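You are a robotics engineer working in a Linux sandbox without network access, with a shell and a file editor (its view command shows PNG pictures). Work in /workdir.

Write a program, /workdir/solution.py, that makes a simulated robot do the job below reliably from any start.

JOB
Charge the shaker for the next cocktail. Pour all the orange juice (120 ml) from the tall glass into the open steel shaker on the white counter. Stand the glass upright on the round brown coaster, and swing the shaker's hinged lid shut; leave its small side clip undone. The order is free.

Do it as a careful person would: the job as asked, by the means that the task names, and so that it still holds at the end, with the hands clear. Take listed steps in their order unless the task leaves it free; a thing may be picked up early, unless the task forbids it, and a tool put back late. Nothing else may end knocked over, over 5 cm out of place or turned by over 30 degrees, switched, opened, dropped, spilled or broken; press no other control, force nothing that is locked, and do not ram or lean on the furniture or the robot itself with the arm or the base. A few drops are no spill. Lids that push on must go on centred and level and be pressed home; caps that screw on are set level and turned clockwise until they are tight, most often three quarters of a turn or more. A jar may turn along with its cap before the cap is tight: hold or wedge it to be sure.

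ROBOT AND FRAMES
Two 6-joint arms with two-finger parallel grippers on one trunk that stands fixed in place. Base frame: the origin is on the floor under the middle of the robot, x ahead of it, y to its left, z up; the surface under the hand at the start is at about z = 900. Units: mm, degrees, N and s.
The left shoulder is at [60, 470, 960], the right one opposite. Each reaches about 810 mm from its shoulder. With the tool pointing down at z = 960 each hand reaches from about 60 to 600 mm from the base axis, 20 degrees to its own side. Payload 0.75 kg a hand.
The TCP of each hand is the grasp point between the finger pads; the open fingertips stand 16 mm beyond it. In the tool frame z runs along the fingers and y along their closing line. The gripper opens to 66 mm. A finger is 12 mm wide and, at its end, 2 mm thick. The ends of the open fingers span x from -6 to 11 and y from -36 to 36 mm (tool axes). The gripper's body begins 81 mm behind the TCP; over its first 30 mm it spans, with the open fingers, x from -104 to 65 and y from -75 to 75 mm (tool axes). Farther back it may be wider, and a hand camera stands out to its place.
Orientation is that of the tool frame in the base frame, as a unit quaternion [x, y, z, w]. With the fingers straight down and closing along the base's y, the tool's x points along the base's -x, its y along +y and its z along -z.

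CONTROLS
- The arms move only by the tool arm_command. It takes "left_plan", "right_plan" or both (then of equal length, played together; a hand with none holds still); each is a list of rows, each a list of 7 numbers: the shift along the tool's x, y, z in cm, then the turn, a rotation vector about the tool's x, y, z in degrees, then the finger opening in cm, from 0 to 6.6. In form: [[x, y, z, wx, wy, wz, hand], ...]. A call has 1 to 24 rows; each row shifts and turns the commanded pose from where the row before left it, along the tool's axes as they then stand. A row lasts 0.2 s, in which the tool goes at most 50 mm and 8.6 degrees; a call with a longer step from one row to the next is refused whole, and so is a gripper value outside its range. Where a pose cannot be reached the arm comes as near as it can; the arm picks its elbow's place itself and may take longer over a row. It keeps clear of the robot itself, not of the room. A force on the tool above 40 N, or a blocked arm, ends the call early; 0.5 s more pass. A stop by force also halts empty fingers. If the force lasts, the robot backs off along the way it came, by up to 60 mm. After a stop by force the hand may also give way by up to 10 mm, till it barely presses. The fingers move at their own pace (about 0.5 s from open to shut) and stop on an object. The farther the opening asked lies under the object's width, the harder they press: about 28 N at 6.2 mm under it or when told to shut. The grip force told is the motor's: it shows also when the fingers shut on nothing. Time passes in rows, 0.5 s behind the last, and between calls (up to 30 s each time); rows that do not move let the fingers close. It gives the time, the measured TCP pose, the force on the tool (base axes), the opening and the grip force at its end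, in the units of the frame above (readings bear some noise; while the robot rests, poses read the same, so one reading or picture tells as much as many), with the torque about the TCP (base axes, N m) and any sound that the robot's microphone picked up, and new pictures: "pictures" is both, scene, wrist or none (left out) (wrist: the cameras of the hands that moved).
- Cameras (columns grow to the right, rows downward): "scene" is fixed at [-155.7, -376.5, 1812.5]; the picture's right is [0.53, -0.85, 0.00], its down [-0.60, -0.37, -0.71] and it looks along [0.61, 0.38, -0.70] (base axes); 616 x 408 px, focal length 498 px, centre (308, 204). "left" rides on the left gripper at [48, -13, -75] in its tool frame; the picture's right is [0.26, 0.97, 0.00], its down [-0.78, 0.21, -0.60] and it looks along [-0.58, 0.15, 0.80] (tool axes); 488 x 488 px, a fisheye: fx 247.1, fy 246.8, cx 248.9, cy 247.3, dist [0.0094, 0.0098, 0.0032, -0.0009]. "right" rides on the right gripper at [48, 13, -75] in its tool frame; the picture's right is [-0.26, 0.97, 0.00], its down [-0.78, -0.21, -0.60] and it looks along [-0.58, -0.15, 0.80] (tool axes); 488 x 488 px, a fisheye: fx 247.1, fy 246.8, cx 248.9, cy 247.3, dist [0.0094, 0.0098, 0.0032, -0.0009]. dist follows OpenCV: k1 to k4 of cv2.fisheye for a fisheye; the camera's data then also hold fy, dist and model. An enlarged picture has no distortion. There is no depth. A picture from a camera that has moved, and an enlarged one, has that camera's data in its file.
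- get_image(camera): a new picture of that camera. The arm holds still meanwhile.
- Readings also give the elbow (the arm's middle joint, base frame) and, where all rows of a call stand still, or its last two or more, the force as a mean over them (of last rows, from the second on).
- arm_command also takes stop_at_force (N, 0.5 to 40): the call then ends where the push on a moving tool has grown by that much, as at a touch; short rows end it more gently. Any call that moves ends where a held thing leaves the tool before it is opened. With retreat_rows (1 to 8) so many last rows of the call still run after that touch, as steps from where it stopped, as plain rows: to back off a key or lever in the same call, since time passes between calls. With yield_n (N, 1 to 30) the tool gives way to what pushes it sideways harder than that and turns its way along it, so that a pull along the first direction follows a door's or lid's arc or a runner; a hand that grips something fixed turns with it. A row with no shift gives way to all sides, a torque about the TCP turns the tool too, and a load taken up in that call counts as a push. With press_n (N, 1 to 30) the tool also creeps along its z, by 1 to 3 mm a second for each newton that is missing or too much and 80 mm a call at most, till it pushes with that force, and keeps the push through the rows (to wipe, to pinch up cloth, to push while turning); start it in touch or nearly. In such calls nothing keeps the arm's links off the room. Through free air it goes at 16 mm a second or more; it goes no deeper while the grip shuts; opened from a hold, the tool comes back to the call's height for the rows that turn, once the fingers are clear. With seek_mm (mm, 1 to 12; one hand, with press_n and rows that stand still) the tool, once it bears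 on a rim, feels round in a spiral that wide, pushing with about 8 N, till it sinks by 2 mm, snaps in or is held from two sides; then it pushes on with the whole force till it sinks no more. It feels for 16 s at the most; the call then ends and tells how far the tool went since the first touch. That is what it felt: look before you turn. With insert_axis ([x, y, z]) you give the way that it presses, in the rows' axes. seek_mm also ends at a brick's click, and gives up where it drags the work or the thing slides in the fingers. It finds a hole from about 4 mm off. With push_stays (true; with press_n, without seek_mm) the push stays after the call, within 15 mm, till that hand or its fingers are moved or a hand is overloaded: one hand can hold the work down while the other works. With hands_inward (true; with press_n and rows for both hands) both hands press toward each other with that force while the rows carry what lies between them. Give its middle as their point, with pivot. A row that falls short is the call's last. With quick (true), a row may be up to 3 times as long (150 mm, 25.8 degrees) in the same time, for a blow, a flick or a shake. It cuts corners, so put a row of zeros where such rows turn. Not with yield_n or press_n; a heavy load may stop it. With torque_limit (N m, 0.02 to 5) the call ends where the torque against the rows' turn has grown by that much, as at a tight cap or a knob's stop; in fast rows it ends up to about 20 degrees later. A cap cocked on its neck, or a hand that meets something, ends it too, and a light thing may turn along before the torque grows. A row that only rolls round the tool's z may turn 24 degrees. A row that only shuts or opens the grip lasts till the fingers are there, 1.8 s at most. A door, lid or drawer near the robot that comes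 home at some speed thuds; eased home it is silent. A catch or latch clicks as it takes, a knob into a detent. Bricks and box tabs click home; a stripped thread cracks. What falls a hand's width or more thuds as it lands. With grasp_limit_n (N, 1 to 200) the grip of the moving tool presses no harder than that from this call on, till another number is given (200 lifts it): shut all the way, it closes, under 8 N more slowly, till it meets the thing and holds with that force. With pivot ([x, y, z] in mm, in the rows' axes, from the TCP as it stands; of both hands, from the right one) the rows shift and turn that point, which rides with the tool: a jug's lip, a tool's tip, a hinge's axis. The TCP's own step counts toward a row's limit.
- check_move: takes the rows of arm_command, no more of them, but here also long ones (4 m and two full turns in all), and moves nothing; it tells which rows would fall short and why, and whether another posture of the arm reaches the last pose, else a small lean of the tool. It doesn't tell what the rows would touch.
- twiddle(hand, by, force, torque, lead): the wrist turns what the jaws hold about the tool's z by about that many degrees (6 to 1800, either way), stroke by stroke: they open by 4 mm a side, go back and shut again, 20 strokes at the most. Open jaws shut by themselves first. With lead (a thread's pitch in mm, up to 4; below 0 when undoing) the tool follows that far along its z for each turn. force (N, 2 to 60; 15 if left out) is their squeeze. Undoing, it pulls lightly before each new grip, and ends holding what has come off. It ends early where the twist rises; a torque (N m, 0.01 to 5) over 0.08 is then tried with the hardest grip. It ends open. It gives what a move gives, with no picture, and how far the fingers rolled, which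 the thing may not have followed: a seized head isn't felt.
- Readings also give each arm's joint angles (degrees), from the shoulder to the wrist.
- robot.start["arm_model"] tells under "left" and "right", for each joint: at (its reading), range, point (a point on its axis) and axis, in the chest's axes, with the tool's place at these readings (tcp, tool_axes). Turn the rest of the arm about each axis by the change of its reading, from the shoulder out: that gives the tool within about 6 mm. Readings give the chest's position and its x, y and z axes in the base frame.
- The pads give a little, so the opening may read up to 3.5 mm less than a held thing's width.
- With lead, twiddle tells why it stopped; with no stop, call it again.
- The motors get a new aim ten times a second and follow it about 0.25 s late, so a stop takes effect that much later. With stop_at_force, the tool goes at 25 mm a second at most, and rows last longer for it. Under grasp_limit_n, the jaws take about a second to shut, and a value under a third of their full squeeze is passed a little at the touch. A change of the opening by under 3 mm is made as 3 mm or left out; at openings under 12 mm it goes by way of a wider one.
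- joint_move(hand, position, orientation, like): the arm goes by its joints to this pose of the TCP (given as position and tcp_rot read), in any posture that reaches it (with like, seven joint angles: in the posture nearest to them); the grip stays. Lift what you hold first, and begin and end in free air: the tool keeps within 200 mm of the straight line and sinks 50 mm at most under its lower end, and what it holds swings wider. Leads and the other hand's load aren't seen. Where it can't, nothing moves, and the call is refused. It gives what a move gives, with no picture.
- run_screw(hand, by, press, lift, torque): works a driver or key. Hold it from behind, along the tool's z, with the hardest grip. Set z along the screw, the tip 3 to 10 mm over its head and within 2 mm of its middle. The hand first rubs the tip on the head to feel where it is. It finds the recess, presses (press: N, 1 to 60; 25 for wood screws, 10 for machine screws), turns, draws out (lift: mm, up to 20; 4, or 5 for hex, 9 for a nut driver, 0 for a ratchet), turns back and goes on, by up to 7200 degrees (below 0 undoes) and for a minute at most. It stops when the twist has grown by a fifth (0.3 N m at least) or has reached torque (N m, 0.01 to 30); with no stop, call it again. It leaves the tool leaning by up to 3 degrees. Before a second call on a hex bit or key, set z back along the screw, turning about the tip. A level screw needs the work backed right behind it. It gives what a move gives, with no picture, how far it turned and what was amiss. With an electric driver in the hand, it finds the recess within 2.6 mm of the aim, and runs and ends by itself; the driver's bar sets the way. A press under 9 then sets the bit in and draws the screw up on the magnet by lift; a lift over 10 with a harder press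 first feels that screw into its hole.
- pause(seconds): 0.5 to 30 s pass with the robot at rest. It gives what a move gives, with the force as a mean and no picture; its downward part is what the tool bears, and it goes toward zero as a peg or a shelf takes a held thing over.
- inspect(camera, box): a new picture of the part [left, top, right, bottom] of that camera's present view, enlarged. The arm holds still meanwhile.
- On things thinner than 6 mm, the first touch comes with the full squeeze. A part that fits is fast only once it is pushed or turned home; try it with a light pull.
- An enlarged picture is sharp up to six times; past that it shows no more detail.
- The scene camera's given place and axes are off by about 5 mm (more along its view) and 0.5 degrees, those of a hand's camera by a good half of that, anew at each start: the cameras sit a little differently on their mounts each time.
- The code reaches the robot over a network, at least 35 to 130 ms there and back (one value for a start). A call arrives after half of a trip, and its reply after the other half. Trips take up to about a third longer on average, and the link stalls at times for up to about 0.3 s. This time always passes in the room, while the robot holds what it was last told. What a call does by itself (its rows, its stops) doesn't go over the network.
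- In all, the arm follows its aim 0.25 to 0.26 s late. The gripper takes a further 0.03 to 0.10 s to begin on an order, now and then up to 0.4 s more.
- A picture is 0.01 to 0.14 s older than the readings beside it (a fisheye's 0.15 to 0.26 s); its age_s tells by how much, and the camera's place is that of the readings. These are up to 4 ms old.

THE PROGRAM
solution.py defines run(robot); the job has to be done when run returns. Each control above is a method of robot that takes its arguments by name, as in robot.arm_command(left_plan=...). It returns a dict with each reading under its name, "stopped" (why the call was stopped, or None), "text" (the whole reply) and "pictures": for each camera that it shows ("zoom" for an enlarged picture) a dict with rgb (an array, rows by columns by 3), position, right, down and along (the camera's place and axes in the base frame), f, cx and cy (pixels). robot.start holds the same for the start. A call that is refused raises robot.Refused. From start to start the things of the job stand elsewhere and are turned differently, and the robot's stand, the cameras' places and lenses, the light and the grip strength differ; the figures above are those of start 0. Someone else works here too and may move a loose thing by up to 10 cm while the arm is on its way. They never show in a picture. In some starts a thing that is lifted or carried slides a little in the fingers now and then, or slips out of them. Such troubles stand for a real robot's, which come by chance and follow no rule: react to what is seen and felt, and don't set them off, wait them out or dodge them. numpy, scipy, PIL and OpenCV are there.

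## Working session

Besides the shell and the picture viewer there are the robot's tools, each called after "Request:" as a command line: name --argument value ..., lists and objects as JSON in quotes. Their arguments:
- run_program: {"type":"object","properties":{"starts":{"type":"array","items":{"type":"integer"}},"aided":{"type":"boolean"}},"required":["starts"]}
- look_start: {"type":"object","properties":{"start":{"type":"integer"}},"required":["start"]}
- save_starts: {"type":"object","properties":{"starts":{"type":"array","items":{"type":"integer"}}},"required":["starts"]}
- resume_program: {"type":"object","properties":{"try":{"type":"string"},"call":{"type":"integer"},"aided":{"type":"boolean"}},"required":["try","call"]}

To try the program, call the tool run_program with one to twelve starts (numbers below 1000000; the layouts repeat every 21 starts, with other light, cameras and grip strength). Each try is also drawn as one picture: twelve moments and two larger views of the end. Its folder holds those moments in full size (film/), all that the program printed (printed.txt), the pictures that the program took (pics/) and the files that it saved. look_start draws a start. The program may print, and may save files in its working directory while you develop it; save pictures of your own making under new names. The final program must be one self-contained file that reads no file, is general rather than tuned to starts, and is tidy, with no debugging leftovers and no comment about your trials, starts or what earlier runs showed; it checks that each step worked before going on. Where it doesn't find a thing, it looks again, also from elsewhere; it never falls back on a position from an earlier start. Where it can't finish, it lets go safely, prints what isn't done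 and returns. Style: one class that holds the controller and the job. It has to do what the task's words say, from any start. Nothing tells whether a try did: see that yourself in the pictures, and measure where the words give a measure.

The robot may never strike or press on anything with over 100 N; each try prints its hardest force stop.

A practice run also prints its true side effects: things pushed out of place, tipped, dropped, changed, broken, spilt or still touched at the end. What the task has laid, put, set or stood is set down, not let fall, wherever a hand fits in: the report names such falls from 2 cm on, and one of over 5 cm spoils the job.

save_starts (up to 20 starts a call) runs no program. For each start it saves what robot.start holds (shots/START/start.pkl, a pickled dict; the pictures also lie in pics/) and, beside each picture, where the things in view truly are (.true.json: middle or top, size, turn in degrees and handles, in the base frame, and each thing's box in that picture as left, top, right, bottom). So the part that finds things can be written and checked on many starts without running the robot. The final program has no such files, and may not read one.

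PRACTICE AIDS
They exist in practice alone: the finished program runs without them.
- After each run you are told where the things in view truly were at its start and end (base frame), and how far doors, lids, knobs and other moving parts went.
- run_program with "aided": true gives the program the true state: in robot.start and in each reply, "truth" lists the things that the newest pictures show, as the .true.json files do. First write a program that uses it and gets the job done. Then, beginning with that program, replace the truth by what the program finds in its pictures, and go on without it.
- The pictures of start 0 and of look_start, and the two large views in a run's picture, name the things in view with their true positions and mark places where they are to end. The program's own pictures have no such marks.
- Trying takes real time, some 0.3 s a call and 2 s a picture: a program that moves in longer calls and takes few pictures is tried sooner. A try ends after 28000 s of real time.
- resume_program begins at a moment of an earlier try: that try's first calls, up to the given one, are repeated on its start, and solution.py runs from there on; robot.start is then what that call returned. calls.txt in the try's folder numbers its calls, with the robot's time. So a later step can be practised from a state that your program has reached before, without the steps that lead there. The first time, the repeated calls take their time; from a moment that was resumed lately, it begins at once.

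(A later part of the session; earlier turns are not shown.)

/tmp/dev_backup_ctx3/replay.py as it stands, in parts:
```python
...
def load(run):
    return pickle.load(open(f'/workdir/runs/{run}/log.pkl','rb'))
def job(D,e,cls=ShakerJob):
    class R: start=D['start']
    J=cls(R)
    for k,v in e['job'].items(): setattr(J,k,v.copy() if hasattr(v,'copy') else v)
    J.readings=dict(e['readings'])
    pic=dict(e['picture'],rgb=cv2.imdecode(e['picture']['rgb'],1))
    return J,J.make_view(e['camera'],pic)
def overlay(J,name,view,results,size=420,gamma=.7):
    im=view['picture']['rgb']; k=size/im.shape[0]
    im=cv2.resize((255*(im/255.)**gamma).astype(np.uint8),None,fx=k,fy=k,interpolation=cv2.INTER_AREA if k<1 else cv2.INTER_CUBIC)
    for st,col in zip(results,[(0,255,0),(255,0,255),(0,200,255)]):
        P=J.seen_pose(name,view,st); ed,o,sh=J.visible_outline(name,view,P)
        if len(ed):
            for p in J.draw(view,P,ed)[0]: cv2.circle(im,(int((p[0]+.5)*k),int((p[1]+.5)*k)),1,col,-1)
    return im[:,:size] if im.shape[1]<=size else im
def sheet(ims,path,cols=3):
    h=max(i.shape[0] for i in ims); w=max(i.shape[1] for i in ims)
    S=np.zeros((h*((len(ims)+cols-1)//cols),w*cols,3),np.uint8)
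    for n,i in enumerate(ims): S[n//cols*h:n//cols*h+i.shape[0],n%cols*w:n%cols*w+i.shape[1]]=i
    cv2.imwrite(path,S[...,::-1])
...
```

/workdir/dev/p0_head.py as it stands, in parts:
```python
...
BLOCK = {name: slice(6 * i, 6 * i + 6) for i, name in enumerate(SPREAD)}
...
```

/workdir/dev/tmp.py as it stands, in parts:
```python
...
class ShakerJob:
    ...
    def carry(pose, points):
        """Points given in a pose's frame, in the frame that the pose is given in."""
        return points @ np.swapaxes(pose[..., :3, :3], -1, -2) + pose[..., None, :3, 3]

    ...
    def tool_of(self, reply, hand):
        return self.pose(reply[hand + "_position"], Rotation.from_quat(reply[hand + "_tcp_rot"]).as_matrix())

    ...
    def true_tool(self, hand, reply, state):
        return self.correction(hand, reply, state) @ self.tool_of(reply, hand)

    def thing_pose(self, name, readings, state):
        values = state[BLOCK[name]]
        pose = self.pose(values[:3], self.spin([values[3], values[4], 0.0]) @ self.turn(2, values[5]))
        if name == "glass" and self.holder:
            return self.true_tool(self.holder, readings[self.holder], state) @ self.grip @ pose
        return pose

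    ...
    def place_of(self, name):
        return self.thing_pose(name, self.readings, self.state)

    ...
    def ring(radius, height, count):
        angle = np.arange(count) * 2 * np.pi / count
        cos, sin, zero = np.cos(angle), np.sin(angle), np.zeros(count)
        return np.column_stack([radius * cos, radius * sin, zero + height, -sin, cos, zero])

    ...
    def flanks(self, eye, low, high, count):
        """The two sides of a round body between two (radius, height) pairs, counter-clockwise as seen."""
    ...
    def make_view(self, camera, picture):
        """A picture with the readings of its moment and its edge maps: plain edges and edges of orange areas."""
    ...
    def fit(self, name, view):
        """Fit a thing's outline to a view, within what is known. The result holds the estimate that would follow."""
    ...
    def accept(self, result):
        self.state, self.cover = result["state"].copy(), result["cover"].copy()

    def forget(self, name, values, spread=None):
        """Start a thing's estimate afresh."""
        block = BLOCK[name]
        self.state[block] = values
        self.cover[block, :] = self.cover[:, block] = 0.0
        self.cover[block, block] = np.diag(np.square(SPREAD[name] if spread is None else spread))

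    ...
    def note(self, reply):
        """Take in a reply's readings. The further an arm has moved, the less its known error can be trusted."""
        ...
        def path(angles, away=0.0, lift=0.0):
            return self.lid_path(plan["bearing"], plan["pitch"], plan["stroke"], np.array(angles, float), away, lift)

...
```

View /tmp/replay.png

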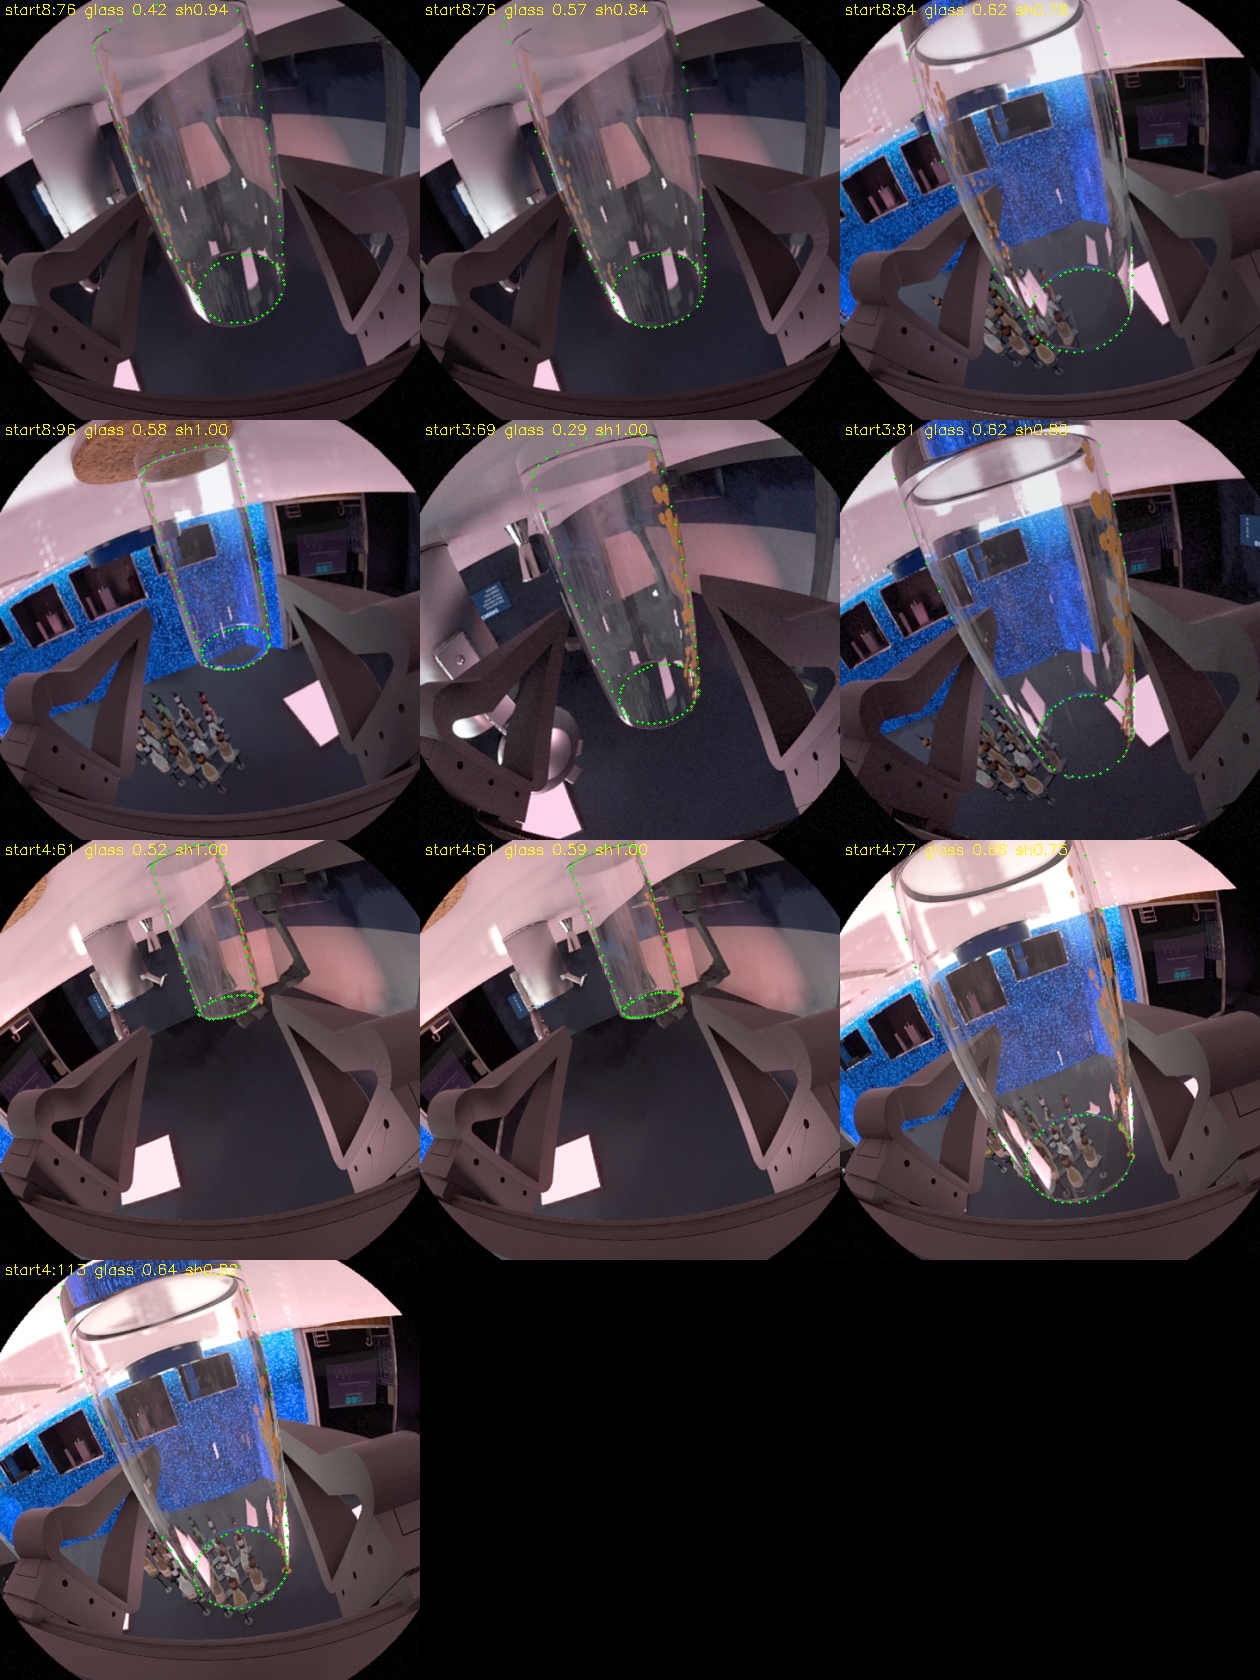

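```bash
cd /workdir/dev; cat > t_empty.py <<'EOF'
from replay import *
import sys
ims=[]
for a in sys.argv[1:]:
    run,n=a.split(':'); D=load(run)
    e=[e for e in D['log'] if e['n']==int(n) and e['name']=='glass'][0]
    print(e['truth']['glass'])
    im=cv2.imdecode(e['picture']['rgb'],1); k=800/im.shape[0]
    ims.append(cv2.resize((255*(im/255.)**.75).astype(np.uint8),None,fx=k,fy=k,interpolation=cv2.INTER_CUBIC))
sheet(ims,'/tmp/replay.png',2)
EOF
python t_empty.py 012_start3:91 012_start8:96
```

```text
{'name': 'tall glass', 'centre': [577.0, -214.0, 981.0], 'size': [64.0, 62.0, 150.0], 'yaw': -79.0, 'tilt': 0, 'foot_top_z': [906.0, 1056.0]}
{'name': 'tall glass', 'centre': [630.0, -270.0, 981.0], 'size': [64.0, 62.0, 150.0], 'yaw': -78.0, 'tilt': 0, 'foot_top_z': [906.0, 1056.0]}
```

View /tmp/replay.png

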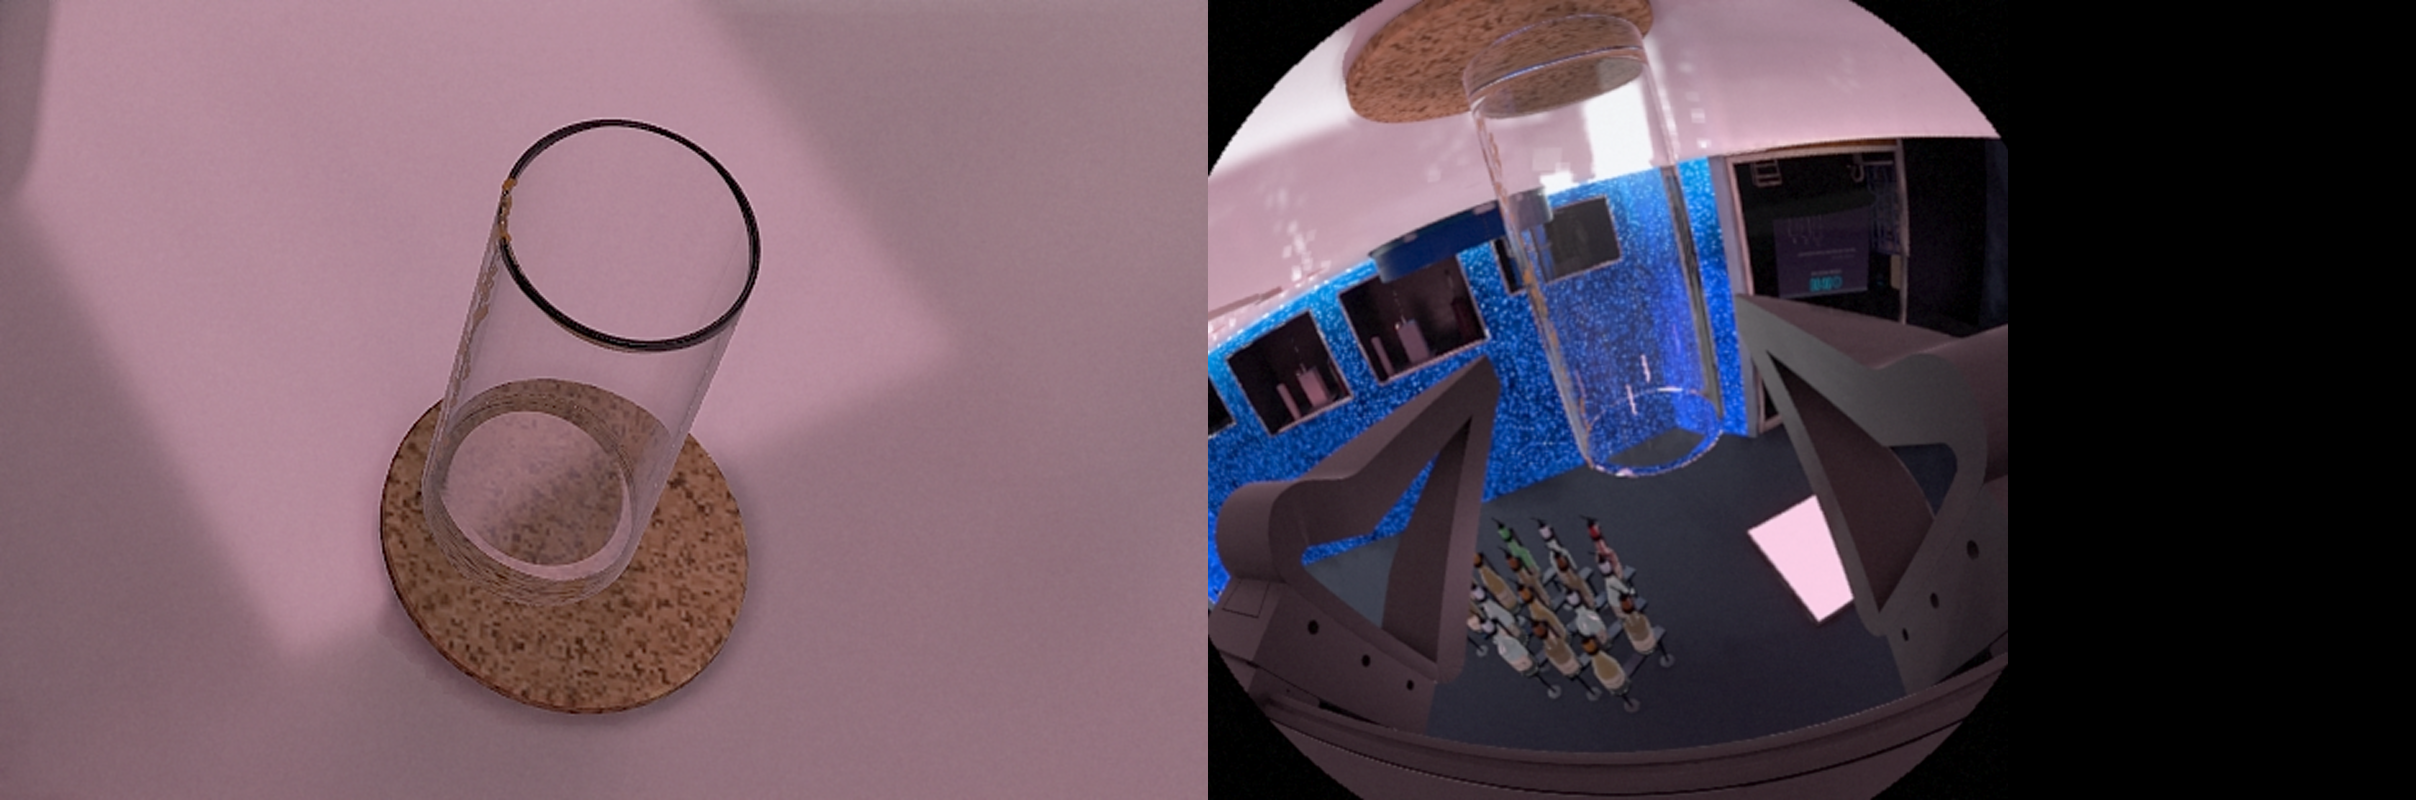

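```bash
cd /workdir/dev; cat > t_shape.py <<'EOF'
from replay import *
import glob,os,time
from multiprocessing import Pool
P0=dict(rim=30.,rimz=150.,fl=30.5,foot=31.,footz=.5,floor=0,floorz=12.,floorn=40)
class V(ShakerJob):
    P=P0
    def outline(s,name,eye,lid=None):
        if name!='glass': return super().outline(name,eye,lid)
        P=s.P
        front=lambda e:e[(e[:,:2]*(eye[:2]-e[:,:2])).sum(1)>0]
        parts=[s.ring(P['rim'],P['rimz'],48),front(s.ring(P['foot'],P['footz'],32)),s.flanks(eye,(P['fl'],2.),(P['fl'],146.),16)]
        if P['floor']: parts.append(s.ring(P['floor'],P['floorz'],P['floorn']))
        e=np.vstack(parts); return e,np.zeros(len(e),bool)
E=[]
for r in sorted(glob.glob('/workdir/runs/012_*')):
    D=load(os.path.basename(r))
    for e in D['log']:
        if e['what']=='fit' and e['name']=='glass' and not e['job']['juice']: E.append((D,e,os.path.basename(r)))
def one(i):
    D,e,r=E[i]; J,v=job(D,e,V); out=[]
    J.cover[BLOCK['glass'],BLOCK['glass']]+=np.diag([6,6,6,2,2,0.])**2
    V.P=P0; J.accept(max((J.fit('glass',v) for _ in range(2)),key=lambda r:r['mark']))
    J.cover[BLOCK['glass'],BLOCK['glass']]+=np.diag([2,2,2,1,1,0.])**2
    for var in VARS:
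        V.P=dict(P0,**var); out.append(J.fit('glass',v)['mark'])
    return out
VARS=eval(sys.argv[1])
if __name__=='__main__':
    with Pool(2) as p: R=np.array(p.map(one,range(len(E))))
    kind=np.array([0 if e['camera']=='scene' else 1 if e['job']['holder'] else 2 for _,e,_ in E])
    print('n',[int((kind==k).sum()) for k in range(3)],'scene held standing')
    for j,var in enumerate(VARS): print(var,[round(R[kind==k,j].mean(),3) for k in range(3)],[round(R[kind==k,j].min(),2) for k in range(3)])
EOF
export OMP_NUM_THREADS=1; time python t_shape.py "[{},{'rim':29},{'rim':31},{'rimz':149},{'rimz':151},{'fl':30},{'fl':31},{'fl':29},{'foot':30},{'footz':2},{'floor':28.5},{'floor':28.5,'floorz':14},{'floor':28.5,'floorz':10},{'floor':27}]" 2>&1 | sed 's/np.float64//g'
```

```text
n [12, 18, 26] scene held standing
{} [(0.847), (0.639), (0.627)] [(0.77), (0.56), (0.41)]
{'rim': 29} [(0.839), (0.608), (0.604)] [(0.76), (0.49), (0.43)]
{'rim': 31} [(0.858), (0.63), (0.643)] [(0.78), (0.53), (0.46)]
{'rimz': 149} [(0.847), (0.642), (0.628)] [(0.77), (0.54), (0.42)]
{'rimz': 151} [(0.845), (0.633), (0.624)] [(0.77), (0.53), (0.45)]
{'fl': 30} [(0.85), (0.631), (0.625)] [(0.79), (0.55), (0.44)]
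{'fl': 31} [(0.842), (0.628), (0.628)] [(0.77), (0.51), (0.45)]
{'fl': 29} [(0.847), (0.622), (0.61)] [(0.78), (0.53), (0.46)]
{'foot': 30} [(0.853), (0.64), (0.635)] [(0.78), (0.56), (0.45)]
{'footz': 2} [(0.846), (0.638), (0.634)] [(0.77), (0.56), (0.45)]
{'floor': 28.5} [(0.749), (0.715), (0.584)] [(0.68), (0.64), (0.4)]
{'floor': 28.5, 'floorz': 14} [(0.738), (0.687), (0.573)] [(0.68), (0.64), (0.33)]
{'floor': 28.5, 'floorz': 10} [(0.755), (0.694), (0.587)] [(0.66), (0.58), (0.4)]
{'floor': 27} [(0.757), (0.709), (0.582)] [(0.67), (0.62), (0.38)]
real	0m31.512s
user	0m59.903s
sys	0m2.035s
```

```bash
cd /workdir/dev; cat > t_relay.py <<'EOF'
from replay import *
def err(J,e,name):
    c=J.carry(J.place_of(name),np.array([{'glass':[0,0,75.],'coaster':[0,0,3.],'shaker':[0,5,82.],'measure':[0,0,44.]}[name]]))[0]
    return c-e['truth'][name]['centre']
def seq(run,ns,held,extra):
    D=load(run); L={}
    for e in D['log']:
        if e['what']=='fit' and e['name']=='glass': L[e['n']]=e
    J,_=job(D,L[ns[0]]); e=L[ns[0]]
    off=(err(J,e,'shaker')+err(J,e,'coaster'))/2
    b=BLOCK['glass']; c=BLOCK['coaster']
    J.forget('glass',[*(np.array(e['truth']['glass']['centre'])+off)[:2],900,0,0,0],[2,2,1,.3,.3,.1])
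    for n in ns+[held]:
        e=L[n]; K,v=job(D,e)
        J.note({**e['readings']['left'],**e['readings']['right']})
        if n==held:
            J.holder,J.grip=K.holder,K.grip; J.forget('glass',np.zeros(6),[6,1.5,8,1.5,5,.1])
        v=J.make_view(e['camera'],v['picture'])
        for name in (extra if n==ns[0] else [])+['glass']:
            r=J.fit(name,v)
            if r['mark']>.39 and r['share']>.25: J.accept(r)
            print(' ',n,name,'m %.2f sh %.2f su %.1f'%(r['mark'],r['share'],r['surprise']),(err(J,e,name)-err(J,e,'coaster')).round(),J.state[BLOCK['right']].round(1))
for extra in ([],['shaker','measure']):
    for a in (('012_start8',[68,70,74,76],84),('012_start3',[64,66,69,72,74],81),('012_start4',[61,64,66,69],77)):
        print(a,extra); seq(*a,extra)
EOF
python t_relay.py
```

```text
('012_start8', [68, 70, 74, 76], 84) []
  68 glass m 0.60 sh 1.00 su 2.0 [-1.  2.  2.] [-0.3  0.9  0.4 -2.8 -1.1 -1. ]
  70 glass m 0.60 sh 1.00 su 1.0 [-2.  2.  2.] [-0.2  1.   0.1 -2.9 -1.  -0.8]
  74 glass m 0.57 sh 1.00 su 1.1 [-2.  2.  2.] [-0.1  1.4  0.  -2.6 -0.7 -1.1]
  76 glass m 0.41 sh 0.94 su 1.0 [-2.  1.  2.] [-0.1  1.6 -0.2 -2.6 -0.5 -1.1]
  84 glass m 0.60 sh 0.79 su 0.5 [  0.  -9. -18.] [-0.1  1.6 -0.1 -2.5 -0.5 -1.1]
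('012_start3', [64, 66, 69, 72, 74], 81) []
  64 glass m 0.53 sh 1.00 su 2.5 [-1.  2.  1.] [-2.  -0.8 -0.5 -0.9  1.1 -0.9]
  66 glass m 0.47 sh 1.00 su 2.2 [-1.  3.  1.] [-1.9 -0.7  0.  -0.6  1.  -1.3]
  69 glass m 0.32 sh 1.00 su 2.5 [-1.  3.  1.] [-1.9 -0.7  0.  -0.6  1.  -1.3]
  72 glass m 0.43 sh 1.00 su 1.7 [-1.  3.  1.] [-1.8 -0.5  0.2 -0.4  1.1 -1.5]
  74 glass m 0.32 sh 1.00 su 1.4 [-1.  3.  1.] [-1.8 -0.5  0.2 -0.4  1.1 -1.5]
  81 glass m 0.60 sh 0.80 su 0.5 [ 1. -4.  5.] [-1.8 -0.5  0.2 -0.4  1.1 -1.6]
('012_start4', [61, 64, 66, 69], 77) []
  61 glass m 0.52 sh 1.00 su 1.8 [0. 2. 1.] [-1.4 -0.4 -0.1  1.9 -0.5  1. ]
  64 glass m 0.42 sh 1.00 su 1.8 [-0.  2.  1.] [-1.5  0.  -0.4  2.3 -0.7  1.2]
  66 glass m 0.40 sh 1.00 su 1.3 [-0.  2.  1.] [-1.4  0.3 -0.4  2.5 -0.8  1.2]
  69 glass m 0.31 sh 0.99 su 1.4 [-0.  2.  1.] [-1.4  0.3 -0.4  2.5 -0.8  1.2]
  77 glass m 0.70 sh 0.75 su 0.8 [-1. -9. -2.] [-1.4  0.3 -0.4  2.5 -0.8  1.2]
('012_start8', [68, 70, 74, 76], 84) ['shaker', 'measure']
  68 shaker m 0.57 sh 0.58 su 1.9 [-3.  3.  2.] [ 1.4  0.1 -0.1 -1.9 -1.4 -0.8]
  68 measure m 0.00 sh 0.00 su 0.0 [-6.  8.  1.] [ 1.4  0.1 -0.1 -1.9 -1.4 -0.8]
  68 glass m 0.61 sh 1.00 su 4.2 [-4.  9.  2.] [ 0.3  1.9 -0.  -1.6 -0.2 -3.9]
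  70 glass m 0.62 sh 1.00 su 1.0 [-4.  8.  2.] [ 0.4  2.  -0.  -1.5 -0.1 -3.8]
  74 glass m 0.56 sh 1.00 su 0.7 [-4.  8.  2.] [ 0.4  2.2 -0.  -1.3 -0.  -3.7]
  76 glass m 0.40 sh 0.91 su 0.7 [-4.  8.  2.] [ 0.4  2.3 -0.2 -1.3  0.1 -3.7]
  84 glass m 0.64 sh 0.78 su 1.5 [  2.  -2. -26.] [ 0.4  2.3 -0.2 -1.3  0.1 -3.8]
('012_start3', [64, 66, 69, 72, 74], 81) ['shaker', 'measure']
  64 shaker m 0.74 sh 0.64 su 1.8 [-2.  2.  2.] [-0.5 -0.3 -0.3  1.7  1.1 -2.6]
  64 measure m 0.60 sh 1.00 su 0.8 [-2.  1.  1.] [-0.6 -0.2 -0.4  1.6  1.5 -2.6]
  64 glass m 0.53 sh 0.90 su 0.5 [1. 2. 2.] [-0.6 -0.2 -0.3  1.5  1.6 -2.7]
  66 glass m 0.54 sh 1.00 su 4.0 [-0.  6.  2.] [-1.   0.5 -0.   1.5  1.9 -3.9]
  69 glass m 0.40 sh 0.98 su 0.8 [-0.  6.  2.] [-0.9  0.5 -0.   1.5  1.9 -3.8]
  72 glass m 0.45 sh 1.00 su 1.6 [-0.  6.  2.] [-1.   0.6  0.   1.5  1.9 -3.9]
  74 glass m 0.44 sh 0.99 su 1.6 [-0.  6.  2.] [-0.9  0.7  0.1  1.5  1.9 -3.9]
  81 glass m 0.62 sh 0.80 su 0.6 [ 2.  5. -9.] [-0.9  0.7  0.1  1.4  1.9 -3.9]
('012_start4', [61, 64, 66, 69], 77) ['shaker', 'measure']
  61 shaker m 0.59 sh 0.80 su 2.4 [0. 3. 1.] [0.7 0.  0.  4.  0.8 2.2]
  61 measure m 0.56 sh 0.95 su 0.4 [2. 3. 1.] [ 0.7 -0.  -0.1  3.8  0.6  2.5]
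  61 glass m 0.51 sh 1.00 su 4.2 [ 1. 13.  1.] [-0.8  0.7 -0.3  3.5 -1.2  0.9]
  64 glass m 0.50 sh 1.00 su 2.2 [ 1. 12.  2.] [-0.8  0.9 -0.6  3.6 -1.   1.4]
  66 glass m 0.47 sh 1.00 su 1.1 [ 2. 12.  2.] [-0.7  1.  -0.7  3.7 -1.   1.5]
  69 glass m 0.43 sh 0.99 su 1.4 [ 2. 12.  1.] [-0.8  1.1 -0.7  3.6 -1.1  1.5]
  77 glass m 0.70 sh 0.75 su 0.8 [ 1.  6. -9.] [-0.8  1.1 -0.7  3.6 -1.1  1.5]
```

```bash
cd /workdir/dev; cat > t_free.py <<'EOF'
from replay import *
def seq(run,ns):
    D=load(run); L={}
    for e in D['log']:
        if e['what']=='fit' and e['name']=='glass': L[e['n']]=e
    print(run); ims=[]
    for n in ns:
        e=L[n]; J,v=job(D,e); h=e['camera']
        b=BLOCK['glass']; x=J.state[b].copy(); rs=[]
        for _ in range(4):
            J.forget('glass',x,[7,7,7,2.5,2.5,.1]); rs.append(J.fit('glass',v))
        rs.sort(key=lambda r:-r['mark']); r=rs[0]
        T=J.tool_of(J.readings[h],h)
        out=[]
        for q in rs[:3]:
            G=np.linalg.inv(J.true_tool(h,J.readings[h],q['state']))@J.thing_pose('glass',J.readings,q['state'])
            out.append('%.2f %s'%(q['mark'],(T@G@[0,0,75,1])[:3].round()))
        print(' ',n,*out,'tool',(G@[0,0,75,1])[:3].round(),'axis',np.degrees((T@G)[:2,2]).round(1))
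        ims.append(overlay(J,'glass',v,[r['state']],400).copy())
    return ims
ims=seq('012_start8',[68,70,74,76])+seq('012_start4',[61,64,66,69])+seq('012_start4',[14,17,19,21])
seq('012_start3',[64,66,69,72,74])
sheet(ims,'/tmp/replay.png',4)
EOF
python t_free.py
```

```text
012_start8
  68 0.71 [348. -58. 999.] 0.71 [348. -58. 999.] 0.70 [348. -58. 999.] tool [ -1.  -3. 111.] axis [-0.  -0.2]
  70 0.67 [349. -63. 997.] 0.67 [350. -63. 997.] 0.66 [350. -63. 997.] tool [-5.  2. 63.] axis [0.6 0.5]
  74 0.63 [350. -65. 998.] 0.63 [350. -65. 998.] 0.63 [350. -65. 998.] tool [-4.  1. 30.] axis [0.3 0.1]
  76 0.61 [351. -67. 986.] 0.59 [351. -67. 986.] 0.58 [351. -68. 986.] tool [11.  1.  8.] axis [ 3.2 -3. ]
012_start4
  61 0.64 [469. -47. 959.] 0.59 [471. -47. 960.] 0.57 [472. -47. 960.] tool [ 37.   5. 126.] axis [-2.   3.5]
  64 0.72 [469. -55. 965.] 0.72 [469. -55. 965.] 0.72 [469. -55. 965.] tool [-6.  4. 57.] axis [-4.8  3.9]
  66 0.73 [469. -56. 967.] 0.73 [469. -56. 967.] 0.73 [469. -56. 968.] tool [-8. -0. 35.] axis [-5.6  4.4]
  69 0.59 [470. -56. 973.] 0.58 [470. -56. 973.] 0.58 [470. -56. 973.] tool [-4.  1. 17.] axis [-5.8  4.9]
012_start4
  14 0.78 [503. -53. 983.] 0.78 [503. -53. 983.] 0.78 [503. -53. 983.] tool [  5.  26. 108.] axis [2.  2.1]
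  17 0.76 [501. -54. 981.] 0.76 [500. -54. 981.] 0.76 [500. -54. 981.] tool [-12.  -3.  67.] axis [2.7 1.3]
  19 0.79 [499. -55. 982.] 0.78 [499. -55. 982.] 0.78 [499. -55. 982.] tool [-9. -0. 38.] axis [2.2 0.9]
  21 0.84 [497. -56. 983.] 0.84 [497. -56. 983.] 0.84 [497. -56. 983.] tool [-4. -1. 18.] axis [2.  0.8]
012_start3
  64 0.58 [351. -36. 968.] 0.58 [351. -36. 968.] 0.52 [351. -36. 968.] tool [ 28.   2. 131.] axis [2. 3.]
  66 0.54 [355. -39. 971.] 0.54 [355. -39. 971.] 0.54 [355. -39. 971.] tool [-9. -1. 63.] axis [3.2 2. ]
  69 0.53 [357. -46. 963.] 0.46 [356. -37. 975.] 0.45 [356. -38. 975.] tool [-7. -4. 33.] axis [4.2 1.2]
  72 0.58 [359. -45. 966.] 0.57 [356. -42. 973.] 0.57 [356. -42. 973.] tool [-8. -0. 42.] axis [0.2 5.2]
  74 0.53 [359. -46. 963.] 0.49 [357. -36. 976.] 0.47 [357. -43. 976.] tool [-10.   0.  20.] axis [-0.2  5.1]
```

View /tmp/replay.png

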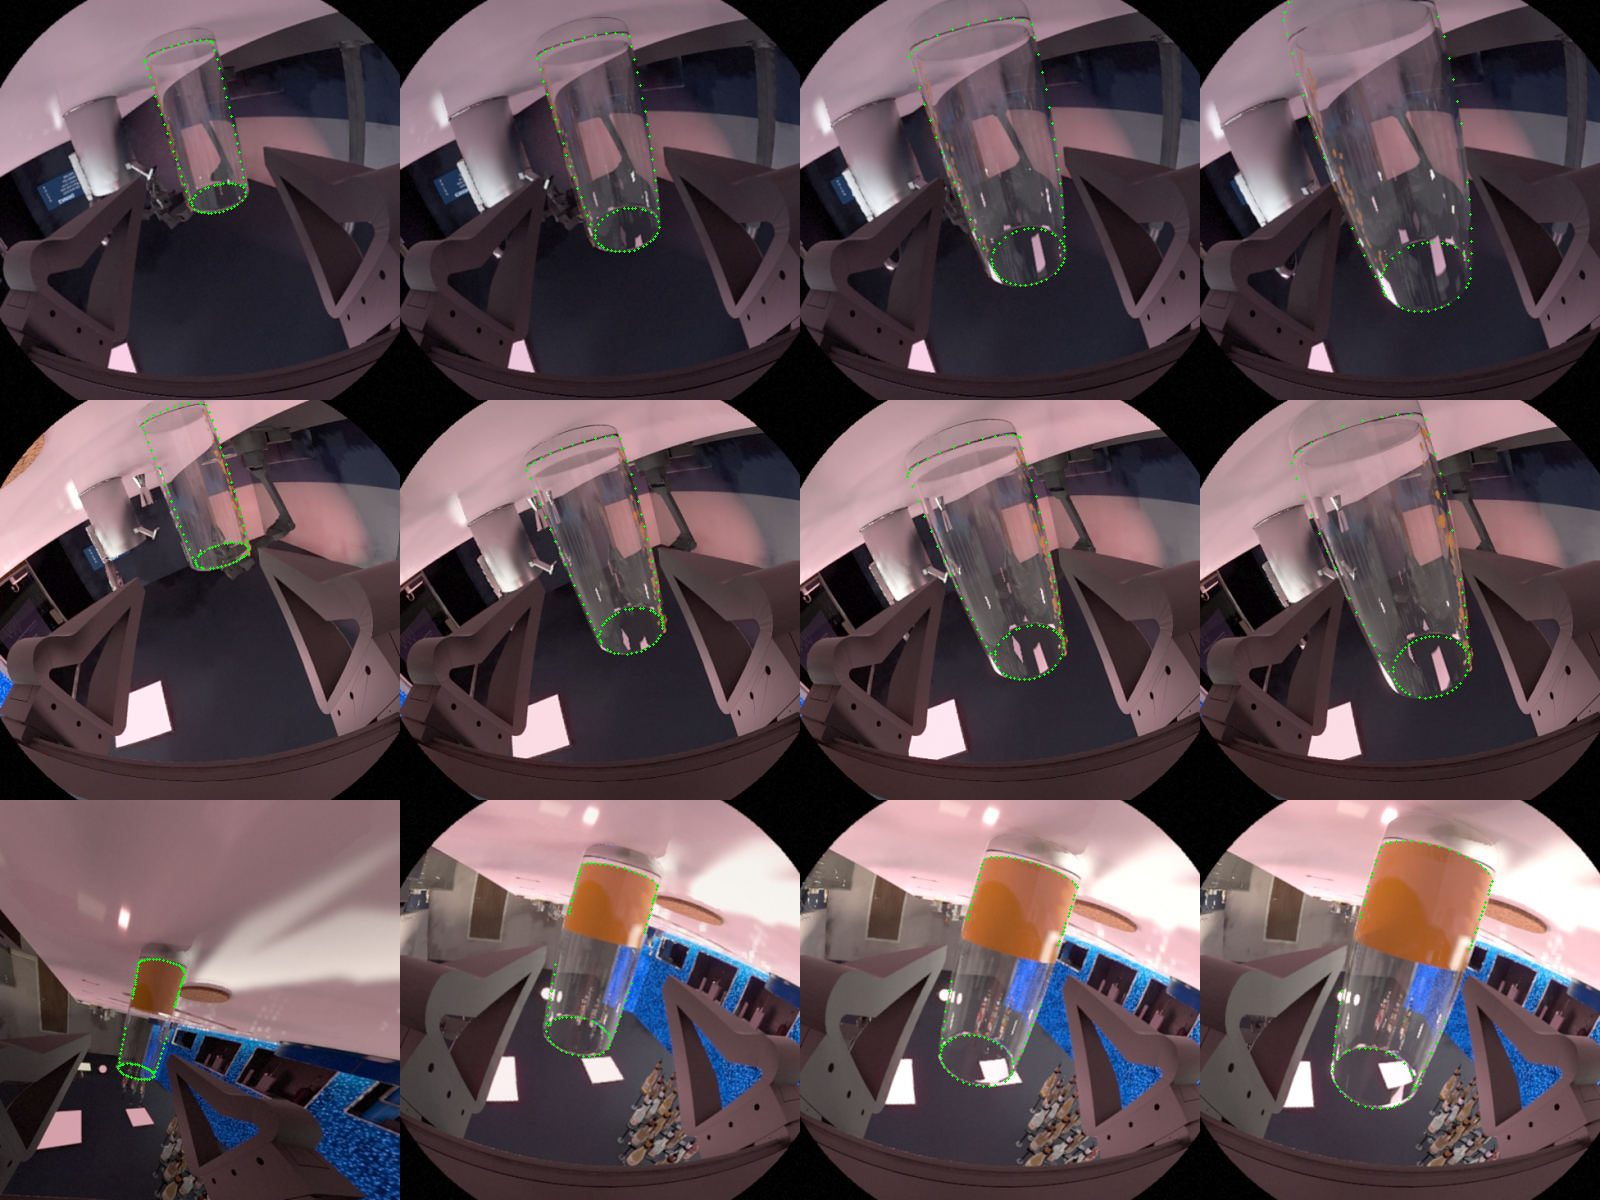

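```bash
cd /workdir/dev; python - <<'EOF'
s=open('t_shape.py').read()
s=s.replace("P0=dict(rim=30.,rimz=150.,fl=30.5,foot=31.,footz=.5,floor=0,floorz=12.,floorn=40)","P0=dict(rim=30.5,rimz=150.,fl=30.5,foot=31.,footz=.5,footn=24,floor=0,floorz=12.,floorn=40,line=30.,linez=10.,linen=48)")
s=s.replace("P['footz'],32)","P['footz'],P['footn'])").replace("        e=np.vstack(parts)","        if P['line']: parts.append(front(s.ring(P['line'],P['linez'],P['linen'])))\n        e=np.vstack(parts)")
open('t_shape.py','w').write(s)
EOF
export OMP_NUM_THREADS=1; time python t_shape.py "[{},{'rim':29.5},{'rim':31.5},{'linez':8},{'linez':9},{'linez':11},{'linez':12},{'line':29},{'line':31},{'line':29,'linez':12},{'line':28,'linez':12},{'fl':30},{'fl':31},{'foot':30},{'footz':1.5},{'floor':28.5},{'floor':28.5,'line':0},{'line':0}]" 2>&1 | sed 's/np.float64//g'
```

```text
n [12, 18, 26] scene held standing
{} [(0.822), (0.634), (0.657)] [(0.76), (0.55), (0.57)]
{'rim': 29.5} [(0.817), (0.603), (0.637)] [(0.77), (0.52), (0.51)]
{'rim': 31.5} [(0.821), (0.648), (0.651)] [(0.75), (0.58), (0.58)]
{'linez': 8} [(0.815), (0.631), (0.646)] [(0.76), (0.52), (0.53)]
{'linez': 9} [(0.819), (0.63), (0.651)] [(0.76), (0.54), (0.55)]
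{'linez': 11} [(0.823), (0.643), (0.653)] [(0.76), (0.53), (0.52)]
{'linez': 12} [(0.824), (0.66), (0.647)] [(0.76), (0.55), (0.53)]
{'line': 29} [(0.821), (0.636), (0.653)] [(0.74), (0.53), (0.52)]
{'line': 31} [(0.815), (0.626), (0.653)] [(0.76), (0.55), (0.55)]
{'line': 29, 'linez': 12} [(0.814), (0.663), (0.65)] [(0.75), (0.58), (0.53)]
{'line': 28, 'linez': 12} [(0.8), (0.671), (0.65)] [(0.73), (0.59), (0.51)]
{'fl': 30} [(0.826), (0.633), (0.65)] [(0.77), (0.54), (0.53)]
{'fl': 31} [(0.812), (0.624), (0.647)] [(0.75), (0.53), (0.53)]
{'foot': 30} [(0.818), (0.632), (0.659)] [(0.77), (0.56), (0.55)]
{'footz': 1.5} [(0.819), (0.633), (0.652)] [(0.76), (0.56), (0.56)]
{'floor': 28.5} [(0.749), (0.664), (0.639)] [(0.69), (0.62), (0.52)]
{'floor': 28.5, 'line': 0} [(0.768), (0.706), (0.65)] [(0.7), (0.65), (0.52)]
{'line': 0} [(0.838), (0.629), (0.644)] [(0.76), (0.56), (0.53)]
real	0m39.431s
user	1m14.970s
sys	0m2.621s
```

```bash
cd /workdir/dev; python - <<'EOF'
s=open('t_shape.py').read()
s=s.replace("if P['floor']: parts.append(s.ring(P['floor'],P['floorz'],P['floorn']))","if P['floor']:\n            f=s.ring(P['floor'],P['floorz'],P['floorn']); parts.append(f[(f[:,:2]*(eye[:2]-f[:,:2])).sum(1)<=0])")
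s=s.replace("line=30.,linez=10.","line=29.5,linez=11.").replace("floor=0,","floor=28.5,").replace("foot=31.","foot=30.5")
open('t_shape.py','w').write(s)
EOF
export OMP_NUM_THREADS=1; time python t_shape.py "[{},{'floor':0},{'floorz':11},{'floorz':10},{'floorz':13},{'floor':27},{'floor':30},{'floorn':20},{'linez':10},{'linez':12},{'line':28.5},{'line':30.5},{'rim':31},{'rim':30},{'rimz':149},{'rimz':151}]" 2>&1 | sed 's/np.float64//g'
```

```text
n [12, 18, 26] scene held standing
{} [(0.771), (0.664), (0.646)] [(0.72), (0.58), (0.54)]
{'floor': 0} [(0.815), (0.64), (0.655)] [(0.76), (0.56), (0.56)]
{'floorz': 11} [(0.78), (0.69), (0.633)] [(0.73), (0.61), (0.53)]
{'floorz': 10} [(0.788), (0.713), (0.627)] [(0.74), (0.61), (0.49)]
{'floorz': 13} [(0.758), (0.649), (0.644)] [(0.7), (0.56), (0.54)]
{'floor': 27} [(0.796), (0.681), (0.647)] [(0.74), (0.61), (0.54)]
{'floor': 30} [(0.738), (0.639), (0.641)] [(0.68), (0.57), (0.54)]
{'floorn': 20} [(0.789), (0.637), (0.639)] [(0.75), (0.55), (0.54)]
{'linez': 10} [(0.757), (0.662), (0.648)] [(0.7), (0.6), (0.55)]
{'linez': 12} [(0.776), (0.693), (0.64)] [(0.72), (0.63), (0.53)]
{'line': 28.5} [(0.776), (0.673), (0.644)] [(0.72), (0.6), (0.54)]
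{'line': 30.5} [(0.752), (0.669), (0.645)] [(0.7), (0.6), (0.55)]
{'rim': 31} [(0.767), (0.66), (0.644)] [(0.73), (0.57), (0.55)]
{'rim': 30} [(0.767), (0.664), (0.638)] [(0.71), (0.6), (0.52)]
{'rimz': 149} [(0.777), (0.656), (0.644)] [(0.73), (0.59), (0.53)]
{'rimz': 151} [(0.764), (0.67), (0.642)] [(0.7), (0.57), (0.53)]
real	0m36.652s
user	1m8.595s
sys	0m3.741s
```

```bash
cd /workdir/dev; python - <<'EOF'
s=open('t_shape.py').read()
s=s.replace("line=29.5,linez=11.","line=28.,linez=11.").replace("floor=28.5,floorz=12.","floor=28.,floorz=11.")
open('t_shape.py','w').write(s)
EOF
export OMP_NUM_THREADS=1; time python t_shape.py "[dict(line=r,floor=r,linez=z,floorz=z) for r in (27,28,29) for z in (10,11,12)]+[dict(footn=12),dict(footn=40),dict(floorn=24)]" 2>&1 | sed 's/np.float64//g'
```

```text
n [12, 18, 26] scene held standing
{'line': 27, 'floor': 27, 'linez': 10, 'floorz': 10} [(0.784), (0.701), (0.638)] [(0.69), (0.63), (0.52)]
{'line': 27, 'floor': 27, 'linez': 11, 'floorz': 11} [(0.782), (0.713), (0.642)] [(0.68), (0.65), (0.49)]
{'line': 27, 'floor': 27, 'linez': 12, 'floorz': 12} [(0.776), (0.711), (0.652)] [(0.68), (0.66), (0.48)]
{'line': 28, 'floor': 28, 'linez': 10, 'floorz': 10} [(0.788), (0.718), (0.645)] [(0.72), (0.63), (0.51)]
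{'line': 28, 'floor': 28, 'linez': 11, 'floorz': 11} [(0.785), (0.727), (0.648)] [(0.71), (0.67), (0.52)]
{'line': 28, 'floor': 28, 'linez': 12, 'floorz': 12} [(0.782), (0.735), (0.66)] [(0.71), (0.69), (0.52)]
{'line': 29, 'floor': 29, 'linez': 10, 'floorz': 10} [(0.776), (0.686), (0.639)] [(0.73), (0.61), (0.51)]
{'line': 29, 'floor': 29, 'linez': 11, 'floorz': 11} [(0.777), (0.69), (0.639)] [(0.72), (0.62), (0.54)]
{'line': 29, 'floor': 29, 'linez': 12, 'floorz': 12} [(0.772), (0.686), (0.651)] [(0.72), (0.62), (0.52)]
{'footn': 12} [(0.801), (0.726), (0.661)] [(0.72), (0.63), (0.52)]
{'footn': 40} [(0.771), (0.72), (0.632)] [(0.72), (0.64), (0.51)]
{'floorn': 24} [(0.792), (0.706), (0.644)] [(0.75), (0.59), (0.52)]
real	0m29.189s
user	0m54.558s
sys	0m2.848s
```

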